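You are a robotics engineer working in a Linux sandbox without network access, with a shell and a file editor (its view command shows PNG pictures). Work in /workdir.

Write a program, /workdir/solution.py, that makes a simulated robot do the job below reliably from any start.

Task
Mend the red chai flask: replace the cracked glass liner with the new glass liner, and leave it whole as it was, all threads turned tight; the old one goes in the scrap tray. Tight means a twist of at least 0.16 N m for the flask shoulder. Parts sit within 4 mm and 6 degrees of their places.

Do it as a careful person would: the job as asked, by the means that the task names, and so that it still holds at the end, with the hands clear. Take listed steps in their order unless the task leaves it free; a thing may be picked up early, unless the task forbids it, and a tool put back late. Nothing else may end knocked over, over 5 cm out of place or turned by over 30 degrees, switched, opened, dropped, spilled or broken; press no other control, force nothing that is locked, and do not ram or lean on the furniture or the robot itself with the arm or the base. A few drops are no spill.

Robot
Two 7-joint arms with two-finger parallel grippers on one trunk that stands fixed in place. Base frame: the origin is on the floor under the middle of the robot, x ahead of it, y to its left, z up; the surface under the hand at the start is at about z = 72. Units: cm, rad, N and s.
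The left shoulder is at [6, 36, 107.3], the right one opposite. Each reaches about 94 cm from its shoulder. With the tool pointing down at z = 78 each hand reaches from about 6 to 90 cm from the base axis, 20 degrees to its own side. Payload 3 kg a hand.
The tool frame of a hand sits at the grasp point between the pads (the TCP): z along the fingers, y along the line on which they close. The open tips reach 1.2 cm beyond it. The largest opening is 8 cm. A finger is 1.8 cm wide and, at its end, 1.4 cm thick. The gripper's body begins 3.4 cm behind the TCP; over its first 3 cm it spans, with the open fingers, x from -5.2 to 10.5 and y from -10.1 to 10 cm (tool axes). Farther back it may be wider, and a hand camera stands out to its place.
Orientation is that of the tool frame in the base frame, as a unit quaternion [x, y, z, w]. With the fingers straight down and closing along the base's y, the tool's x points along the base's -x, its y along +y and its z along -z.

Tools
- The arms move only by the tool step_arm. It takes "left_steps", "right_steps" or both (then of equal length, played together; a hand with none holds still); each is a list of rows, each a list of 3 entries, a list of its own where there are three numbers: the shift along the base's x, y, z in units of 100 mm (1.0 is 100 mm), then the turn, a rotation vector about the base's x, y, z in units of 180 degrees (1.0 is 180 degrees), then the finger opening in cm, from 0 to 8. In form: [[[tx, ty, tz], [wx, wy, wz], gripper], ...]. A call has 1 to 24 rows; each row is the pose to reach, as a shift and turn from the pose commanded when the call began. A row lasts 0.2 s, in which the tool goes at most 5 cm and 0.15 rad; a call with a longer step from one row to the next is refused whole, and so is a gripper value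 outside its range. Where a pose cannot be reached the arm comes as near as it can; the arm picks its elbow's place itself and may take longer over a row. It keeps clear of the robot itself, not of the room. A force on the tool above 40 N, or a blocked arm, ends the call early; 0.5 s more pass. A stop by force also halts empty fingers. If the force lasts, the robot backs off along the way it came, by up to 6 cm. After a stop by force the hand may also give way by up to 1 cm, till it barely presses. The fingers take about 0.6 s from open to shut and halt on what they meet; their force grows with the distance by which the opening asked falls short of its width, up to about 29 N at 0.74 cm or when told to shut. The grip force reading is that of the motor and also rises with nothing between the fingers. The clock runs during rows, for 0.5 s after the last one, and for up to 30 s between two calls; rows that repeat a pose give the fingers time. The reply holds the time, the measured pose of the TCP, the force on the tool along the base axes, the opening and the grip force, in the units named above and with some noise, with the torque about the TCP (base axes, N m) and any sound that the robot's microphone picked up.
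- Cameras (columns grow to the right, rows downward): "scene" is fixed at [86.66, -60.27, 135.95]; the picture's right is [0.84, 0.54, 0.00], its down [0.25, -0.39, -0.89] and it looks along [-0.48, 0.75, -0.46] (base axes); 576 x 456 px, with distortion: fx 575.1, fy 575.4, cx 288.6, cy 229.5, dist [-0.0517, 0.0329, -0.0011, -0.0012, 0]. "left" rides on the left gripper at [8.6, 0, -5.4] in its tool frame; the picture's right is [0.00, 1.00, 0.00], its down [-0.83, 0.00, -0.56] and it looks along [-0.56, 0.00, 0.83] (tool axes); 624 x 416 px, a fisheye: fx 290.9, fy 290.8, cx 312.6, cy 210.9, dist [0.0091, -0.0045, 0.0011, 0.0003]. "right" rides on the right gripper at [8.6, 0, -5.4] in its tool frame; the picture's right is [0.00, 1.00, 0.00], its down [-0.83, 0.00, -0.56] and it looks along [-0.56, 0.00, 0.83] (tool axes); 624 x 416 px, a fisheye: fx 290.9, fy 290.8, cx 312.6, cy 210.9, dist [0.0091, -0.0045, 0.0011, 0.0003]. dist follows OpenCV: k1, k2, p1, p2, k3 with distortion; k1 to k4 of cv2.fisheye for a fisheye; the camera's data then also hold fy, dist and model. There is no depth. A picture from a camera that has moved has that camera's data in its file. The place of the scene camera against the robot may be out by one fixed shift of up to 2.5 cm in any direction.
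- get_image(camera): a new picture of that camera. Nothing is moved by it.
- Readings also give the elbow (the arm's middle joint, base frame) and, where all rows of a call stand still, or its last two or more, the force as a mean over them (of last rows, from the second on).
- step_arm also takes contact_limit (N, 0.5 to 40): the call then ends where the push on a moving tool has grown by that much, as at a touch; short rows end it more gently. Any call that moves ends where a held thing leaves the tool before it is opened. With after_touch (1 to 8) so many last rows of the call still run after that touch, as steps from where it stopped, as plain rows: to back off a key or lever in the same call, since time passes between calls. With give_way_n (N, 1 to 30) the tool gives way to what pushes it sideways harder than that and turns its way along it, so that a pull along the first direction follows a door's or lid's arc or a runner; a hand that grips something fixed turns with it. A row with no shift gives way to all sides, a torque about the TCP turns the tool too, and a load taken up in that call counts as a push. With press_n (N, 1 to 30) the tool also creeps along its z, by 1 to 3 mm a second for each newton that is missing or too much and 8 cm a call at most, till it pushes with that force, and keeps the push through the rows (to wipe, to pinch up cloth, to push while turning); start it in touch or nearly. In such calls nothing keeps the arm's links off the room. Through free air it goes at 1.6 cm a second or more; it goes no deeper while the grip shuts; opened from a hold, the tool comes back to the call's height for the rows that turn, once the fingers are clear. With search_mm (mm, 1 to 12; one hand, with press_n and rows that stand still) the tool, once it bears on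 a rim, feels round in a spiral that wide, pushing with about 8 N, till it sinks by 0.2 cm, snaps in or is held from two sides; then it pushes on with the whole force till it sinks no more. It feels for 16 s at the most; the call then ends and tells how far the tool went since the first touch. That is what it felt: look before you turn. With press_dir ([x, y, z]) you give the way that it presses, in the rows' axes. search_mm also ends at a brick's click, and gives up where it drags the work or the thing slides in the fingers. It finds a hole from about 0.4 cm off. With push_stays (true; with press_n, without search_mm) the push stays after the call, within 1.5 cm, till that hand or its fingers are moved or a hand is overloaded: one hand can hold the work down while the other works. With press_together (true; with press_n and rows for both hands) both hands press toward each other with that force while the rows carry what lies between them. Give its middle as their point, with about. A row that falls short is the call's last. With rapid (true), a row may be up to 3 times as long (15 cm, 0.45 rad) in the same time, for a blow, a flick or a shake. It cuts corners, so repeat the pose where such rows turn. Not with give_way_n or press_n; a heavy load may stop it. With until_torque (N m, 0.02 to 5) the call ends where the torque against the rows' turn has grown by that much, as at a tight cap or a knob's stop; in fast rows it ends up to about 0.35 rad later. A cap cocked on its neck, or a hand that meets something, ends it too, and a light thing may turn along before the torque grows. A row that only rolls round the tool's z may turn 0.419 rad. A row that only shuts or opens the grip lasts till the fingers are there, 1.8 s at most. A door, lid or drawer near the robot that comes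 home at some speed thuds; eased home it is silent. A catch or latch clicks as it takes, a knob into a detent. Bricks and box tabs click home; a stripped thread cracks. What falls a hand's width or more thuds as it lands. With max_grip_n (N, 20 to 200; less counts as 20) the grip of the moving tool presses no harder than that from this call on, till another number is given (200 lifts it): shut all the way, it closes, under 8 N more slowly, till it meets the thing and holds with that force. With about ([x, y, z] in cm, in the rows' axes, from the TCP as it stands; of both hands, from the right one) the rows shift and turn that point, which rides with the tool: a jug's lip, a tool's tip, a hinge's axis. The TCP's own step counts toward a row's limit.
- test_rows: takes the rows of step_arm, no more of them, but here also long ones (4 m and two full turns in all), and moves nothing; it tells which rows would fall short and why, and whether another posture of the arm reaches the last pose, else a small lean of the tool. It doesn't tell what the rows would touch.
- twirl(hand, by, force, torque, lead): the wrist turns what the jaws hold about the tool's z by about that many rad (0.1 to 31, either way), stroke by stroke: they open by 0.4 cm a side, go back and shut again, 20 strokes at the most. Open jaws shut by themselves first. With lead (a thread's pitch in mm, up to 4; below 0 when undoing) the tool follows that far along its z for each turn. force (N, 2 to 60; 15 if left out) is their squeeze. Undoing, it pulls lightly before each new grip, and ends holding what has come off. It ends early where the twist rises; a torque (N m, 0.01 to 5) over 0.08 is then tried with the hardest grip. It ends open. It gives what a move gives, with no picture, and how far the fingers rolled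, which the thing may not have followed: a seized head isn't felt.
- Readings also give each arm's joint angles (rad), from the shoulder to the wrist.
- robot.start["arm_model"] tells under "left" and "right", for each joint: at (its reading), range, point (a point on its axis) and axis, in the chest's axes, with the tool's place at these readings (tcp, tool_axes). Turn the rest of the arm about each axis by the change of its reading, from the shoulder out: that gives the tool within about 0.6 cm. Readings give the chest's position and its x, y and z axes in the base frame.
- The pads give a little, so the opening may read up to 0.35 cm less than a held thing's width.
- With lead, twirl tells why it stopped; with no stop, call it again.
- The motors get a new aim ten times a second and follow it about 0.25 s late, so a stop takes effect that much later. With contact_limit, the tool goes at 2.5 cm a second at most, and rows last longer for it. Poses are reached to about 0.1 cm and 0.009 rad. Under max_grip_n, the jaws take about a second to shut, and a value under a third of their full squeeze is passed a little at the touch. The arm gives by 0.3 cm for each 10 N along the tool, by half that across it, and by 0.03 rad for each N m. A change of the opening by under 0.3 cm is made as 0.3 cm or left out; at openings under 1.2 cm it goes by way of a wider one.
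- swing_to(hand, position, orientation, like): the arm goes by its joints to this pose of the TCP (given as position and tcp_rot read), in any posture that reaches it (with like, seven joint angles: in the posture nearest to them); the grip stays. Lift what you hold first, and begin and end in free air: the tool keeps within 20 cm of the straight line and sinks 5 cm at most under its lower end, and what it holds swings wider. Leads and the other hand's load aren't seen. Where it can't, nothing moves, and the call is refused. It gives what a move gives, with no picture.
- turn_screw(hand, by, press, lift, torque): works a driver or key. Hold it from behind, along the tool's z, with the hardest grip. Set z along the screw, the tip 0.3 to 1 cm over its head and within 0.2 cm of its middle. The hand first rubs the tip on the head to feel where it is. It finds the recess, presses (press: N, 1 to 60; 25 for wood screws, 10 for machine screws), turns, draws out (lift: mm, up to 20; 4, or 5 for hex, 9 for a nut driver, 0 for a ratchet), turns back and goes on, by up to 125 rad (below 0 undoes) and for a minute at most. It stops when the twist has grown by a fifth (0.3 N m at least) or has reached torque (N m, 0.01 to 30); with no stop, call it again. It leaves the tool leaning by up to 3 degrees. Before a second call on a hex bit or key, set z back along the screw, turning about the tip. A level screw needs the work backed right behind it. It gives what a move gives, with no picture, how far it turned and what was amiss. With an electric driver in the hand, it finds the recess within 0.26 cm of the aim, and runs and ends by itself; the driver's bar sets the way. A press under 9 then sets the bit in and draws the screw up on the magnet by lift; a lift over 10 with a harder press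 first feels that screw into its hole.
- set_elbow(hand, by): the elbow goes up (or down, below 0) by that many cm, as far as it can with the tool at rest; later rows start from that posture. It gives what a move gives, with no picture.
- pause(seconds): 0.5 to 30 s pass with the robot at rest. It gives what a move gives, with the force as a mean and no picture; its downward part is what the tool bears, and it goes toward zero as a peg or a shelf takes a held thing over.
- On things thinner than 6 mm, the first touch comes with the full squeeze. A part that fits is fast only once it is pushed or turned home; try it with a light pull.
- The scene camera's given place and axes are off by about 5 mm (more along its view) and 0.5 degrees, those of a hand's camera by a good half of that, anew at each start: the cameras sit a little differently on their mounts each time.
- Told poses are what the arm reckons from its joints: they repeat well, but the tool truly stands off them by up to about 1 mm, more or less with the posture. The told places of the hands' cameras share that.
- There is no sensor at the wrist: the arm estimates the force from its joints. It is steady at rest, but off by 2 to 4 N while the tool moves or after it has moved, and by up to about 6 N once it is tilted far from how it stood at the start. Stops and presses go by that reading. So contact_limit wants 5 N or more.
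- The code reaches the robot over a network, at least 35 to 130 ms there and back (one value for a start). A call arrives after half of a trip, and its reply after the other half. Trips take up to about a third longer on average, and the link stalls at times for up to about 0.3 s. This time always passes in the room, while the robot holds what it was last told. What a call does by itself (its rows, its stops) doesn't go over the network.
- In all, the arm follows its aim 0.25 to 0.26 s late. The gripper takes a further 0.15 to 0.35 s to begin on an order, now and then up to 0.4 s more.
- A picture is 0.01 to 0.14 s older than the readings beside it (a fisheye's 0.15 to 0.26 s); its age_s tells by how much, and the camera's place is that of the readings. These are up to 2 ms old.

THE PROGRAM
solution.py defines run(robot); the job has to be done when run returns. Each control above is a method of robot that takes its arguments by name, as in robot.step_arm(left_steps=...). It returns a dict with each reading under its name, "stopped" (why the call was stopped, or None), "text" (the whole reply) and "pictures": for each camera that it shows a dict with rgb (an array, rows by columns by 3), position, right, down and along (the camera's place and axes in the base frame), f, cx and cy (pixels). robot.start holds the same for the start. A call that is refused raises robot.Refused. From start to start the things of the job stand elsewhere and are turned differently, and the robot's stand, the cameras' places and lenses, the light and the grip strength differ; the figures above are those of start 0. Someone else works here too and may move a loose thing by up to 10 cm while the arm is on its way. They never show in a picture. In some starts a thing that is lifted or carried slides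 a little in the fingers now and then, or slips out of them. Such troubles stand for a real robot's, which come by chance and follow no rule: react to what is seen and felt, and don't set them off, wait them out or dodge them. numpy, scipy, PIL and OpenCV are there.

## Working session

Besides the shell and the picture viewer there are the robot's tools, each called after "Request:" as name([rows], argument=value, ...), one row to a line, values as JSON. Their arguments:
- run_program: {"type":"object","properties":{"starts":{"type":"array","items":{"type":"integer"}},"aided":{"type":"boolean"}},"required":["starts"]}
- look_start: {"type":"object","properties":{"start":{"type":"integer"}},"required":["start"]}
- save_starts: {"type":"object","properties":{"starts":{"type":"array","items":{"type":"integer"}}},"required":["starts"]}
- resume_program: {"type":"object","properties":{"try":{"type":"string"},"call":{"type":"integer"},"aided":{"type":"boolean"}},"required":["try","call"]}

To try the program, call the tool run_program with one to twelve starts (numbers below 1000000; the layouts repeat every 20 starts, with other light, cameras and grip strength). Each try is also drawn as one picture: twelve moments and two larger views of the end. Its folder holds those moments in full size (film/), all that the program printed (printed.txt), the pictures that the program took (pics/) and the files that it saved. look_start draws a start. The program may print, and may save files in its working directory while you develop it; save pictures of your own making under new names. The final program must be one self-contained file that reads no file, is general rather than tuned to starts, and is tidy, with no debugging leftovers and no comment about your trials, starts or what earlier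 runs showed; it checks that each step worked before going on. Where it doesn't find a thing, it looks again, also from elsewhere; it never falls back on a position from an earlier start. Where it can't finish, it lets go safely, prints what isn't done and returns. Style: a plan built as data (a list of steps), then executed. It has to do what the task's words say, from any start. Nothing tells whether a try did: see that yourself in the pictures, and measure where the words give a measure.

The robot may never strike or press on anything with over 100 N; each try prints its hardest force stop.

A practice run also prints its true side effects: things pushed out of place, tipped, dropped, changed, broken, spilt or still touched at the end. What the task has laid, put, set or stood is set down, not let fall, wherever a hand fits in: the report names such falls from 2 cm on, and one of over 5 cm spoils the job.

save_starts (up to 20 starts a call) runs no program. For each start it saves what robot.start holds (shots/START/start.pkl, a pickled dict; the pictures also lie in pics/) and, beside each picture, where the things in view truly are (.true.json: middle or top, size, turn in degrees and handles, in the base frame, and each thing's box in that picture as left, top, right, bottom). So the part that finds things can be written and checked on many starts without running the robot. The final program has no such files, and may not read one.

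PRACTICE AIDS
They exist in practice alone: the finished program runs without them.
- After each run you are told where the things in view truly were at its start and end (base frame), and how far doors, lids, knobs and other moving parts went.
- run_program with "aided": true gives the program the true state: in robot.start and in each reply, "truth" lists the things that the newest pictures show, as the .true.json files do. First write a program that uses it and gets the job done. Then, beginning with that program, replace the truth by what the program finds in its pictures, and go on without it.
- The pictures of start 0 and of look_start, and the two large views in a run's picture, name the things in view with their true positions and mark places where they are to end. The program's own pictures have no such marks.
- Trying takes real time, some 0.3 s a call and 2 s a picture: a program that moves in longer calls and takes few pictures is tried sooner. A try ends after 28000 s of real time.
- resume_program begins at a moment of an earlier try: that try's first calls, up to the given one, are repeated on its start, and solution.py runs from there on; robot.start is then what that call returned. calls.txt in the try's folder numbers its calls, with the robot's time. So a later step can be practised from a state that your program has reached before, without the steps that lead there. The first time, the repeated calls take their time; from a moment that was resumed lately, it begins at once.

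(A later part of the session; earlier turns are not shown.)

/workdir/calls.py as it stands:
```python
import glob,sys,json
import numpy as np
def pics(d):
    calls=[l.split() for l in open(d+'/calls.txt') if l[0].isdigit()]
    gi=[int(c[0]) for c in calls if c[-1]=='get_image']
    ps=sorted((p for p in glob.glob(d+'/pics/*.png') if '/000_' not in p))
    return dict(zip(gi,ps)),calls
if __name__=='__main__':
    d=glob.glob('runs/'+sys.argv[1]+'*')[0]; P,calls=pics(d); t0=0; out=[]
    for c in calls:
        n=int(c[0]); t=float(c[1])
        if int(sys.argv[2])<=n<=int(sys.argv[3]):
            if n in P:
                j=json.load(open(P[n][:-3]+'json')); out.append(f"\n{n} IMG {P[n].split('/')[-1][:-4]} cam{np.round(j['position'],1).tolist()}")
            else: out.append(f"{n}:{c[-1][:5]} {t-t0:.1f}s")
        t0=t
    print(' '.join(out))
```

Request:
run_program(starts=[147,148,149,150,151,152,153,154,155,156,157,158])

```text
start 147: the program ran to its end; ended at 726 s after 327 calls; force stops 0; side effects: none; picture: runs/069_start147/film.png
truly, at the start (base frame, cm): new glass liner middle [59.8, -22.0, 80.6], turned -155.0 degrees; flask shoulder middle [59.5, 3.0, 88.3], turned -90.0 degrees; red flask cup middle [59.5, 3.0, 91.8], turned -90.0 degrees; scrap top [65.0, 17.6, 72.4], turned -96.0 degrees; kitchen scale tare button middle [73.9, -26.0, 73.9], slid to -0.0 (shut 0.0, open 0.2); groundnut bowl middle [77.5, -40.0, 75.4], turned 180.0 degrees
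truly, at the end (base frame, cm): flask shoulder middle [59.6, 2.9, 88.3], turned -84.0 degrees; red flask cup middle [59.6, 2.9, 91.8], turned -94.0 degrees; cracked glass liner middle [65.0, 17.6, 81.0], turned -90.0 degrees; scrap tray middle [65.0, 17.6, 73.7], turned -96.0 degrees
truly, parts that move: kitchen scale tare button slides from 0 (shut) to 2 (open) mm: -0 at the start, -0 to -0 on the way, -0 at the end; left table drawer slides from 0 (shut) to 320 (open) mm: 0 at the start, 0 to 0 on the way, 0 at the end
The flask is mended.

start 148: the program ran to its end; ended at 760 s after 328 calls; force stops 0; side effects: none; picture: runs/069_start148/film.png
truly, at the start (base frame, cm): new glass liner middle [47.1, -8.9, 80.6], turned -67.0 degrees; flask shoulder middle [54.5, 8.0, 88.3], turned -90.0 degrees; red flask cup middle [54.5, 8.0, 91.8], turned -90.0 degrees; scrap top [49.9, 23.5, 72.4], turned -105.0 degrees; scrap tray middle [49.9, 23.5, 73.7], turned -105.0 degrees; flask casing middle [54.5, 6.0, 79.0], turned -90.0 degrees; kitchen scale tare button middle [68.9, -21.0, 73.9], slid to -0.0 (shut 0.0, open 0.2); groundnut bowl middle [72.5, -35.0, 75.4], turned 180.0 degrees
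truly, at the end (base frame, cm): flask shoulder middle [54.4, 8.0, 88.3], turned -92.0 degrees; red flask cup middle [54.4, 8.0, 91.8], turned -89.0 degrees; cracked glass liner middle [50.3, 23.2, 81.0], turned -89.0 degrees; scrap top [49.9, 23.5, 72.4], turned -105.0 degrees; scrap tray middle [49.9, 23.5, 73.7], turned -105.0 degrees; flask casing middle [54.4, 6.0, 79.0], turned -89.0 degrees; groundnut bowl middle [72.5, -35.0, 75.4], turned 180.0 degrees; milk jug middle [71.5, -51.5, 77.0], turned -80.0 degrees; kitchen scale tare button middle [68.9, -21.0, 73.9], slid to -0.0 (shut 0.0, open 0.2)
truly, parts that move: kitchen scale tare button slides from 0 (shut) to 2 (open) mm: -0 at the start, -0 to -0 on the way, -0 at the end; left table drawer slides from 0 (shut) to 320 (open) mm: 0 at the start, 0 to 0 on the way, 0 at the end
The flask is mended.

start 149: the program ran to its end; ended at 806 s after 355 calls; force stops 0; side effects: none; picture: runs/069_start149/film.png
truly, at the start (base frame, cm): new glass liner middle [58.2, -10.8, 80.6], turned -161.0 degrees; flask shoulder middle [59.5, 3.0, 88.3], turned -90.0 degrees; red flask cup middle [59.5, 3.0, 91.8], turned -90.0 degrees; scrap top [53.9, 20.4, 72.4], turned -86.0 degrees; flask casing middle [59.5, 1.0, 79.0], turned -90.0 degrees; scrap tray middle [53.9, 20.4, 73.7], turned -86.0 degrees
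truly, at the end (base frame, cm): flask shoulder middle [59.5, 2.9, 88.3], turned -27.0 degrees; red flask cup middle [59.5, 2.9, 91.8], turned -101.0 degrees; cracked glass liner middle [54.3, 20.4, 81.0], turned -90.0 degrees; scrap top [53.9, 20.4, 72.4], turned -86.0 degrees; scrap tray middle [53.9, 20.4, 73.7], turned -86.0 degrees
truly, parts that move: kitchen scale tare button slides from 0 (shut) to 2 (open) mm: -0 at the start, -0 to -0 on the way, -0 at the end; left table drawer slides from 0 (shut) to 320 (open) mm: 0 at the start, 0 to 0 on the way, 0 at the end
Trying again, as the shoulder slipped out of the fingers.
The flask is mended.

start 150: the program ran to its end; ended at 792 s after 351 calls; force stops 0; side effects: none; picture: runs/069_start150/film.png
truly, at the start (base frame, cm): new glass liner middle [36.7, -15.9, 80.6], turned 157.0 degrees; flask shoulder middle [44.5, 3.0, 88.3], turned -90.0 degrees; red flask cup middle [44.5, 3.0, 91.8], turned -90.0 degrees; scrap top [41.0, 16.9, 72.4], turned -72.0 degrees; kitchen scale tare button middle [58.9, -26.0, 73.9], slid to -0.0 (shut 0.0, open 0.2)
truly, at the end (base frame, cm): flask shoulder middle [44.5, 3.0, 88.3], turned -20.0 degrees; red flask cup middle [44.5, 3.0, 91.8], turned -88.0 degrees; cracked glass liner middle [41.0, 16.8, 81.0], turned -90.0 degrees; scrap top [41.0, 16.9, 72.4], turned -72.0 degrees; groundnut bowl middle [62.5, -40.0, 75.4], turned 180.0 degrees; kitchen scale tare button middle [58.9, -26.0, 73.9], slid to -0.0 (shut 0.0, open 0.2); scrap tray middle [41.0, 16.9, 73.7], turned -72.0 degrees; milk jug middle [61.5, -56.5, 77.0], turned -80.0 degrees; kitchen scale middle [67.5, -20.5, 72.9], turned -90.0 degrees
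truly, parts that move: kitchen scale tare button slides from 0 (shut) to 2 (open) mm: -0 at the start, -0 to -0 on the way, -0 at the end
The flask is mended.

start 151: the program ran to its end; ended at 746 s after 328 calls; force stops 0; side effects: none; picture: runs/069_start151/film.png
truly, at the start (base frame, cm): new glass liner middle [41.1, -21.6, 80.6], turned 116.0 degrees; flask shoulder middle [49.5, 3.0, 88.3], turned -90.0 degrees; red flask cup middle [49.5, 3.0, 91.8], turned -90.0 degrees; scrap top [47.5, 16.0, 72.4], turned -90.0 degrees; kitchen scale tare button middle [63.9, -26.0, 73.9], slid to -0.0 (shut 0.0, open 0.2); groundnut bowl middle [67.5, -40.0, 75.4], turned 180.0 degrees; kitchen scale middle [72.5, -20.5, 72.9], turned -90.0 degrees; mortar middle [82.5, -42.5, 76.5], turned 180.0 degrees; milk jug middle [66.5, -56.5, 77.0], turned -80.0 degrees; serving spoon middle [76.0, -5.0, 73.1], turned 180.0 degrees
truly, at the end (base frame, cm): flask shoulder middle [49.4, 3.0, 88.3], turned -80.0 degrees; red flask cup middle [49.4, 3.0, 91.8], turned -91.0 degrees; cracked glass liner middle [47.5, 16.0, 81.0], turned -90.0 degrees; scrap top [47.5, 16.0, 72.4], turned -90.0 degrees; scrap tray middle [47.5, 16.0, 73.7], turned -90.0 degrees; kitchen scale tare button middle [63.9, -26.0, 73.9], slid to -0.0 (shut 0.0, open 0.2); groundnut bowl middle [67.5, -40.0, 75.4], turned 180.0 degrees; milk jug middle [66.5, -56.5, 77.0], turned -80.0 degrees
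truly, parts that move: kitchen scale tare button slides from 0 (shut) to 2 (open) mm: -0 at the start, -0 to -0 on the way, -0 at the end
The flask is mended.

start 152: the program ran to its end; ended at 761 s after 329 calls; force stops 0; side effects: none; picture: runs/069_start152/film.png
truly, at the start (base frame, cm): new glass liner middle [43.4, -11.1, 80.6], turned -52.0 degrees; flask shoulder middle [54.5, 8.0, 88.3], turned -90.0 degrees; red flask cup middle [54.5, 8.0, 91.8], turned -90.0 degrees; scrap top [54.1, 23.6, 72.4], turned -81.0 degrees; flask casing middle [54.5, 6.0, 79.0], turned -90.0 degrees; scrap tray middle [54.1, 23.6, 73.7], turned -81.0 degrees
truly, at the end (base frame, cm): flask shoulder middle [54.3, 7.9, 88.3], turned -70.0 degrees; red flask cup middle [54.3, 7.9, 91.8], turned -80.0 degrees; cracked glass liner middle [54.6, 23.8, 81.0], turned -85.0 degrees; scrap top [54.1, 23.6, 72.4], turned -81.0 degrees; scrap tray middle [54.1, 23.6, 73.7], turned -81.0 degrees; flask casing middle [54.5, 5.9, 79.0], turned -86.0 degrees; groundnut bowl middle [72.5, -35.0, 75.4], turned 180.0 degrees; milk jug middle [71.5, -51.5, 77.0], turned -80.0 degrees; kitchen scale tare button middle [68.9, -21.0, 73.9], slid to -0.0 (shut 0.0, open 0.2)
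truly, parts that move: kitchen scale tare button slides from 0 (shut) to 2 (open) mm: -0 at the start, -0 to -0 on the way, -0 at the end; left table drawer slides from 0 (shut) to 320 (open) mm: 0 at the start, 0 to 0 on the way, 0 at the end
The flask is mended.

start 153: the program ran to its end; ended at 740 s after 329 calls; force stops 0; side effects: none; picture: runs/069_start153/film.png
truly, at the start (base frame, cm): new glass liner middle [39.1, -7.3, 80.6], turned 124.0 degrees; flask shoulder middle [49.5, 3.0, 88.3], turned -90.0 degrees; red flask cup middle [49.5, 3.0, 91.8], turned -90.0 degrees; scrap top [44.3, 18.1, 72.4], turned -86.0 degrees; flask casing middle [49.5, 1.0, 79.0], turned -90.0 degrees; kitchen scale tare button middle [63.9, -26.0, 73.9], slid to -0.0 (shut 0.0, open 0.2); kitchen scale middle [72.5, -20.5, 72.9], turned -90.0 degrees
truly, at the end (base frame, cm): flask shoulder middle [49.5, 2.9, 88.3], turned -75.0 degrees; red flask cup middle [49.5, 2.9, 91.8], turned -87.0 degrees; cracked glass liner middle [44.7, 18.2, 81.0], turned -91.0 degrees; scrap top [44.3, 18.1, 72.4], turned -86.0 degrees; scrap tray middle [44.3, 18.1, 73.7], turned -86.0 degrees; kitchen scale tare button middle [63.9, -26.0, 73.9], slid to -0.0 (shut 0.0, open 0.2); groundnut bowl middle [67.5, -40.0, 75.4], turned 180.0 degrees; milk jug middle [66.5, -56.5, 77.0], turned -80.0 degrees
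truly, parts that move: kitchen scale tare button slides from 0 (shut) to 2 (open) mm: -0 at the start, -0 to -0 on the way, -0 at the end
The flask is mended.

start 154: the program ran to its end; ended at 753 s after 337 calls; force stops 0; side effects: cf cup on the floor; picture: runs/069_start154/film.png
truly, at the start (base frame, cm): new glass liner middle [59.2, -19.6, 80.6], turned -51.0 degrees; flask shoulder middle [54.5, 3.0, 88.3], turned -90.0 degrees; red flask cup middle [54.5, 3.0, 91.8], turned -90.0 degrees; scrap top [56.5, 19.2, 72.4], turned -80.0 degrees; scrap tray middle [56.5, 19.2, 73.7], turned -80.0 degrees; flask casing middle [54.5, 1.0, 79.0], turned -90.0 degrees; kitchen scale tare button middle [68.9, -26.0, 73.9], slid to -0.0 (shut 0.0, open 0.2); ladle middle [81.0, 5.0, 76.4], turned 180.0 degrees; kitchen scale middle [77.5, -20.5, 72.9], turned -90.0 degrees; groundnut bowl middle [72.5, -40.0, 75.4], turned 180.0 degrees; serving spoon middle [81.0, -5.0, 73.1], turned 180.0 degrees
truly, at the end (base frame, cm): flask stopper middle [54.4, 2.9, 92.3], turned -74.0 degrees; flask shoulder middle [54.4, 2.9, 88.3], turned -73.0 degrees; red flask cup middle [26.2, 10.1, 3.1], turned 71.0 degrees; cracked glass liner middle [57.2, 19.3, 81.0], turned -90.0 degrees; scrap top [56.5, 19.2, 72.4], turned -80.0 degrees; scrap tray middle [56.5, 19.2, 73.7], turned -80.0 degrees; kitchen scale tare button middle [68.9, -26.0, 73.9], slid to -0.0 (shut 0.0, open 0.2); groundnut bowl middle [72.5, -40.0, 75.4], turned 180.0 degrees
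truly, parts that move: kitchen scale tare button slides from 0 (shut) to 2 (open) mm: -0 at the start, -0 to -0 on the way, -0 at the end; left table drawer slides from 0 (shut) to 320 (open) mm: 0 at the start, 0 to 0 on the way, 0 at the end
Trying again, as the cup slipped out of the fingers.
Stopped, as the cup has fallen and does not stand upright anywhere near. Not done: push the cup on; let go of the flask; check the work and take the hands away.

start 155: the program ran to its end; ended at 756 s after 336 calls; force stops 0; side effects: none; picture: runs/069_start155/film.png
truly, at the start (base frame, cm): new glass liner middle [42.3, 9.3, 80.6], turned 93.0 degrees; flask shoulder middle [54.5, 13.0, 88.3], turned -90.0 degrees; red flask cup middle [54.5, 13.0, 91.8], turned -90.0 degrees; scrap top [49.4, 27.7, 72.4], turned -76.0 degrees; flask casing middle [54.5, 11.0, 79.0], turned -90.0 degrees
truly, at the end (base frame, cm): flask shoulder middle [54.7, 13.0, 88.3], turned -29.0 degrees; red flask cup middle [54.7, 13.0, 91.8], turned -88.0 degrees; cracked glass liner middle [50.0, 27.6, 81.0], turned -89.0 degrees; scrap top [49.4, 27.7, 72.4], turned -76.0 degrees; scrap tray middle [49.4, 27.7, 73.7], turned -76.0 degrees; flask casing middle [54.7, 11.0, 79.0], turned -89.0 degrees; milk jug middle [71.5, -46.5, 77.0], turned -80.0 degrees; groundnut bowl middle [72.5, -30.0, 75.4], turned 180.0 degrees
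truly, parts that move: kitchen scale tare button slides from 0 (shut) to 2 (open) mm: -0 at the start, -0 to -0 on the way, -0 at the end
The flask is mended.

start 156: the program ran to its end; ended at 743 s after 328 calls; force stops 0; side effects: none; picture: runs/069_start156/film.png
truly, at the start (base frame, cm): new glass liner middle [44.0, -21.8, 80.6], turned -77.0 degrees; flask shoulder middle [44.5, 3.0, 88.3], turned -90.0 degrees; red flask cup middle [44.5, 3.0, 91.8], turned -90.0 degrees; scrap top [46.6, 18.8, 72.4], turned -95.0 degrees; kitchen scale tare button middle [58.9, -26.0, 73.9], slid to -0.0 (shut 0.0, open 0.2); kitchen scale middle [67.5, -20.5, 72.9], turned -90.0 degrees; groundnut bowl middle [62.5, -40.0, 75.4], turned 180.0 degrees; serving spoon middle [71.0, -5.0, 73.1], turned 180.0 degrees
truly, at the end (base frame, cm): flask shoulder middle [44.3, 3.0, 88.3], turned -77.0 degrees; red flask cup middle [44.3, 3.0, 91.8], turned -88.0 degrees; cracked glass liner middle [47.3, 18.7, 81.0], turned -88.0 degrees; scrap top [46.6, 18.8, 72.4], turned -95.0 degrees; groundnut bowl middle [62.5, -40.0, 75.4], turned 180.0 degrees; kitchen scale tare button middle [58.9, -26.0, 73.9], slid to -0.0 (shut 0.0, open 0.2); scrap tray middle [46.6, 18.8, 73.7], turned -95.0 degrees; milk jug middle [61.5, -56.5, 77.0], turned -80.0 degrees; kitchen scale middle [67.5, -20.5, 72.9], turned -90.0 degrees
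truly, parts that move: kitchen scale tare button slides from 0 (shut) to 2 (open) mm: -0 at the start, -0 to -0 on the way, -0 at the end
The flask is mended.

start 157: the program ran to its end; ended at 722 s after 328 calls; force stops 0; side effects: none; picture: runs/069_start157/film.png
truly, at the start (base frame, cm): new glass liner middle [36.3, -7.6, 80.6], turned 82.0 degrees; flask shoulder middle [44.5, 13.0, 88.3], turned -90.0 degrees; red flask cup middle [44.5, 13.0, 91.8], turned -90.0 degrees; scrap top [49.5, 31.6, 72.4], turned -88.0 degrees; kitchen scale tare button middle [58.9, -16.0, 73.9], slid to -0.0 (shut 0.0, open 0.2); flask casing middle [44.5, 11.0, 79.0], turned -90.0 degrees; scrap tray middle [49.5, 31.6, 73.7], turned -88.0 degrees; kitchen scale middle [67.5, -10.5, 72.9], turned -90.0 degrees; groundnut bowl middle [62.5, -30.0, 75.4], turned 180.0 degrees
truly, at the end (base frame, cm): flask shoulder middle [44.9, 13.0, 88.3], turned -79.0 degrees; red flask cup middle [44.9, 13.0, 91.8], turned -89.0 degrees; cracked glass liner middle [49.9, 31.6, 81.0], turned -89.0 degrees; scrap top [49.5, 31.6, 72.4], turned -88.0 degrees; scrap tray middle [49.5, 31.6, 73.7], turned -88.0 degrees; milk jug middle [61.5, -46.5, 77.0], turned -80.0 degrees; flask casing middle [44.9, 11.0, 79.0], turned -91.0 degrees; groundnut bowl middle [62.5, -30.0, 75.4], turned 180.0 degrees; kitchen scale tare button middle [58.9, -16.0, 73.9], slid to -0.0 (shut 0.0, open 0.2); ladle middle [71.0, 15.0, 76.4], turned 180.0 degrees
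truly, parts that move: kitchen scale tare button slides from 0 (shut) to 2 (open) mm: -0 at the start, -0 to -0 on the way, -0 at the end
The flask is mended.

start 158: the program ran to its end; ended at 792 s after 348 calls; force stops 0; side effects: none; picture: runs/069_start158/film.png
truly, at the start (base frame, cm): new glass liner middle [54.2, -11.8, 80.6], turned 155.0 degrees; flask shoulder middle [54.5, 3.0, 88.3], turned -90.0 degrees; red flask cup middle [54.5, 3.0, 91.8], turned -90.0 degrees; scrap top [55.9, 18.5, 72.4], turned -99.0 degrees; flask casing middle [54.5, 1.0, 79.0], turned -90.0 degrees; scrap tray middle [55.9, 18.5, 73.7], turned -99.0 degrees
truly, at the end (base frame, cm): flask shoulder middle [54.6, 2.9, 88.3], turned -76.0 degrees; red flask cup middle [54.6, 2.9, 91.8], turned -82.0 degrees; cracked glass liner middle [56.1, 18.3, 81.0], turned -88.0 degrees; scrap top [55.9, 18.5, 72.4], turned -99.0 degrees; scrap tray middle [55.9, 18.5, 73.7], turned -99.0 degrees; kitchen scale tare button middle [68.9, -26.0, 73.9], slid to -0.0 (shut 0.0, open 0.2); groundnut bowl middle [72.5, -40.0, 75.4], turned 180.0 degrees
truly, parts that move: kitchen scale tare button slides from 0 (shut) to 2 (open) mm: -0 at the start, -0 to -0 on the way, -0 at the end; left table drawer slides from 0 (shut) to 320 (open) mm: 0 at the start, 0 to 0 on the way, 0 at the end
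Trying again, as the cup slipped out of the fingers.
The flask is mended.
```

```bash
cd /workdir; python calls.py 069_start154 296 318; ls runs/069_start154/film
```

```text
296 IMG 338_left cam[45.5, 2.6, 105.8] 
297 IMG 339_left cam[45.5, 2.6, 105.8] 
298 IMG 340_left cam[45.5, 2.6, 105.8] 299:step_ 1.6s 300:step_ 1.6s 
301 IMG 343_left cam[32.7, 6.6, 91.8] 302:step_ 3.2s 
303 IMG 345_left cam[32.8, 6.4, 86.4] 304:step_ 1.2s 305:step_ 2.3s 306:step_ 3.0s 307:step_ 2.0s 
308 IMG 351_left cam[32.8, 6.5, 80.9] 309:step_ 3.1s 310:step_ 1.4s 311:step_ 2.0s 
312 IMG 355_left cam[34.3, 6.1, 107.5] 313:step_ 3.4s 
314 IMG 357_left cam[42.9, 14.7, 107.5] 315:step_ 6.2s 
316 IMG 359_left cam[46.2, 6.0, 107.5] 317:step_ 3.5s 
318 IMG 361_left cam[55.0, 14.7, 107.5]
00_0s.png
01_27s.png
02_55s.png
03_82s.png
04_113s.png
05_144s.png
06_243s.png
07_302s.png
08_375s.png
09_476s.png
10_586s.png
11_753s.png
```

View /workdir/runs/069_start154/film.png

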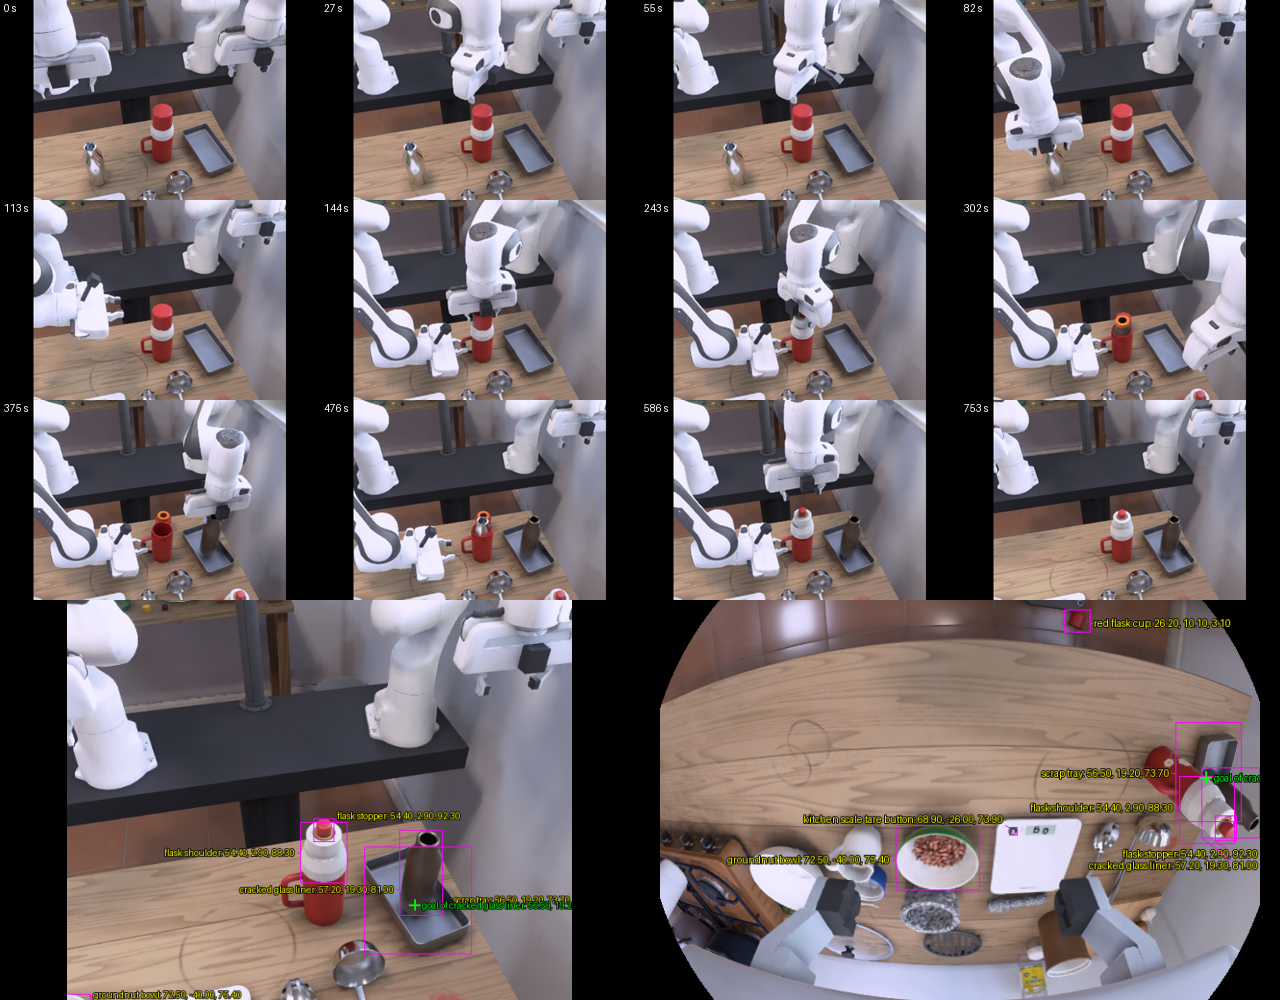

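View /workdir/runs/069_start158/film.png

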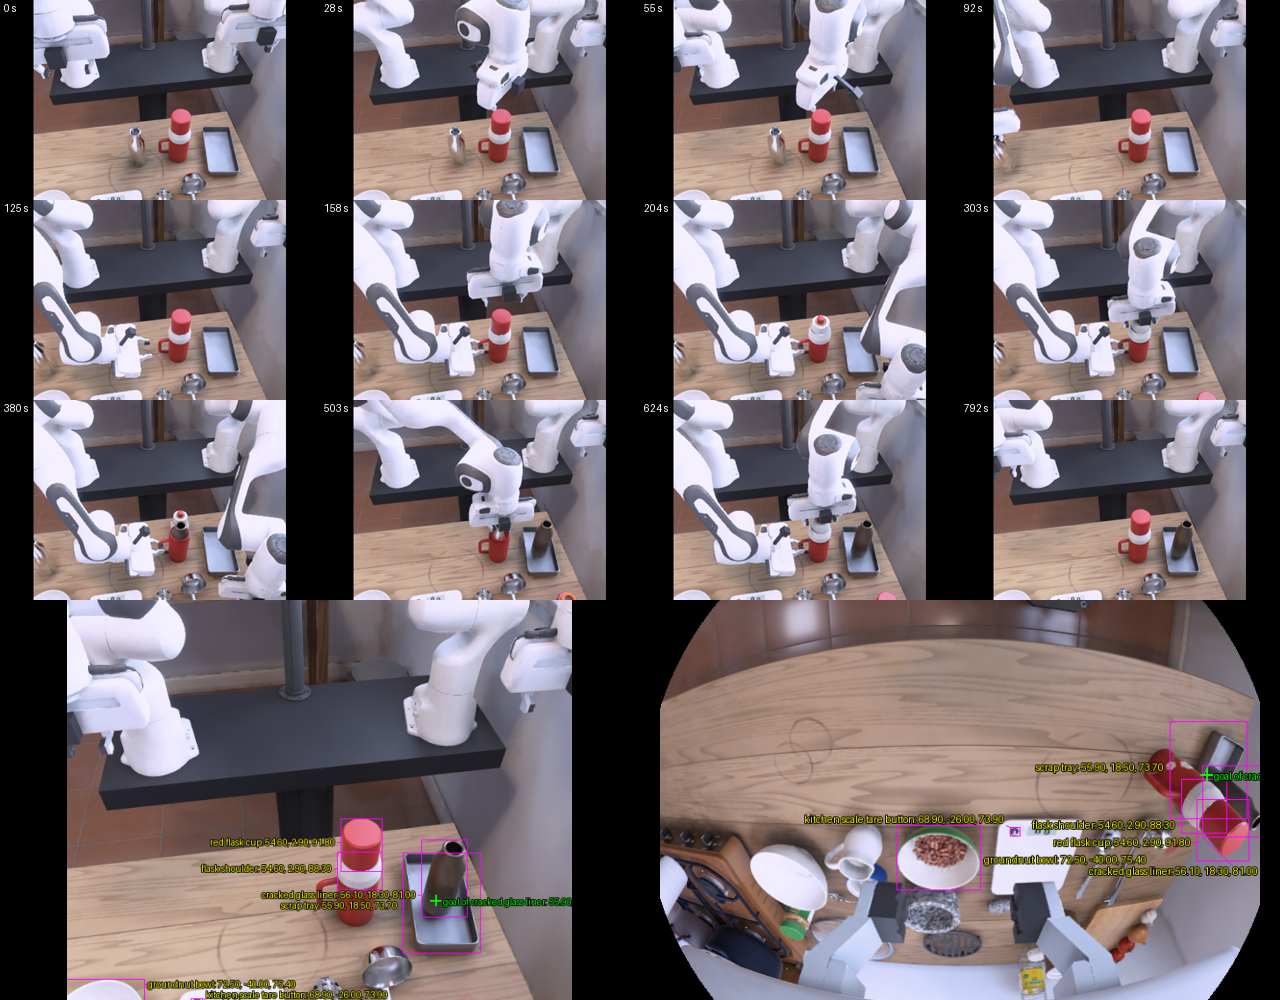

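```bash
cd /workdir; cmp main.py solution.py && cmp solution.py runs/069_start158/solution.py && echo "final file is the tested file"; wc -l solution.py; grep -n -E "^(import|from) |print\(" solution.py; grep -n -i -E "start [0-9]|trial run|debug|todo|truth|open\(" solution.py; for s in $(seq 147 158); do echo "$s: $(tr '\n' ' ' < runs/069_start$s/printed.txt | cut -c1-130)"; done
```

```text
final file is the tested file
1121 solution.py
7:from contextlib import suppress
8:from dataclasses import dataclass
10:import cv2
11:import numpy as np
12:from scipy.spatial.transform import Rotation
1072:                print(f"Trying again, as {trouble}.")
1119:            print(f"Stopped, as {trouble}. Not done: " + "; ".join(name for name, _ in PLAN[index:]) + ".")
1121:    print("The flask is mended.")
147: The flask is mended. 
148: The flask is mended. 
149: Trying again, as the shoulder slipped out of the fingers. The flask is mended. 
150: The flask is mended. 
151: The flask is mended. 
152: The flask is mended. 
153: The flask is mended. 
154: Trying again, as the cup slipped out of the fingers. Stopped, as the cup has fallen and does not stand upright anywhere near. Not 
155: The flask is mended. 
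156: The flask is mended. 
157: The flask is mended. 
158: Trying again, as the cup slipped out of the fingers. The flask is mended. 
```

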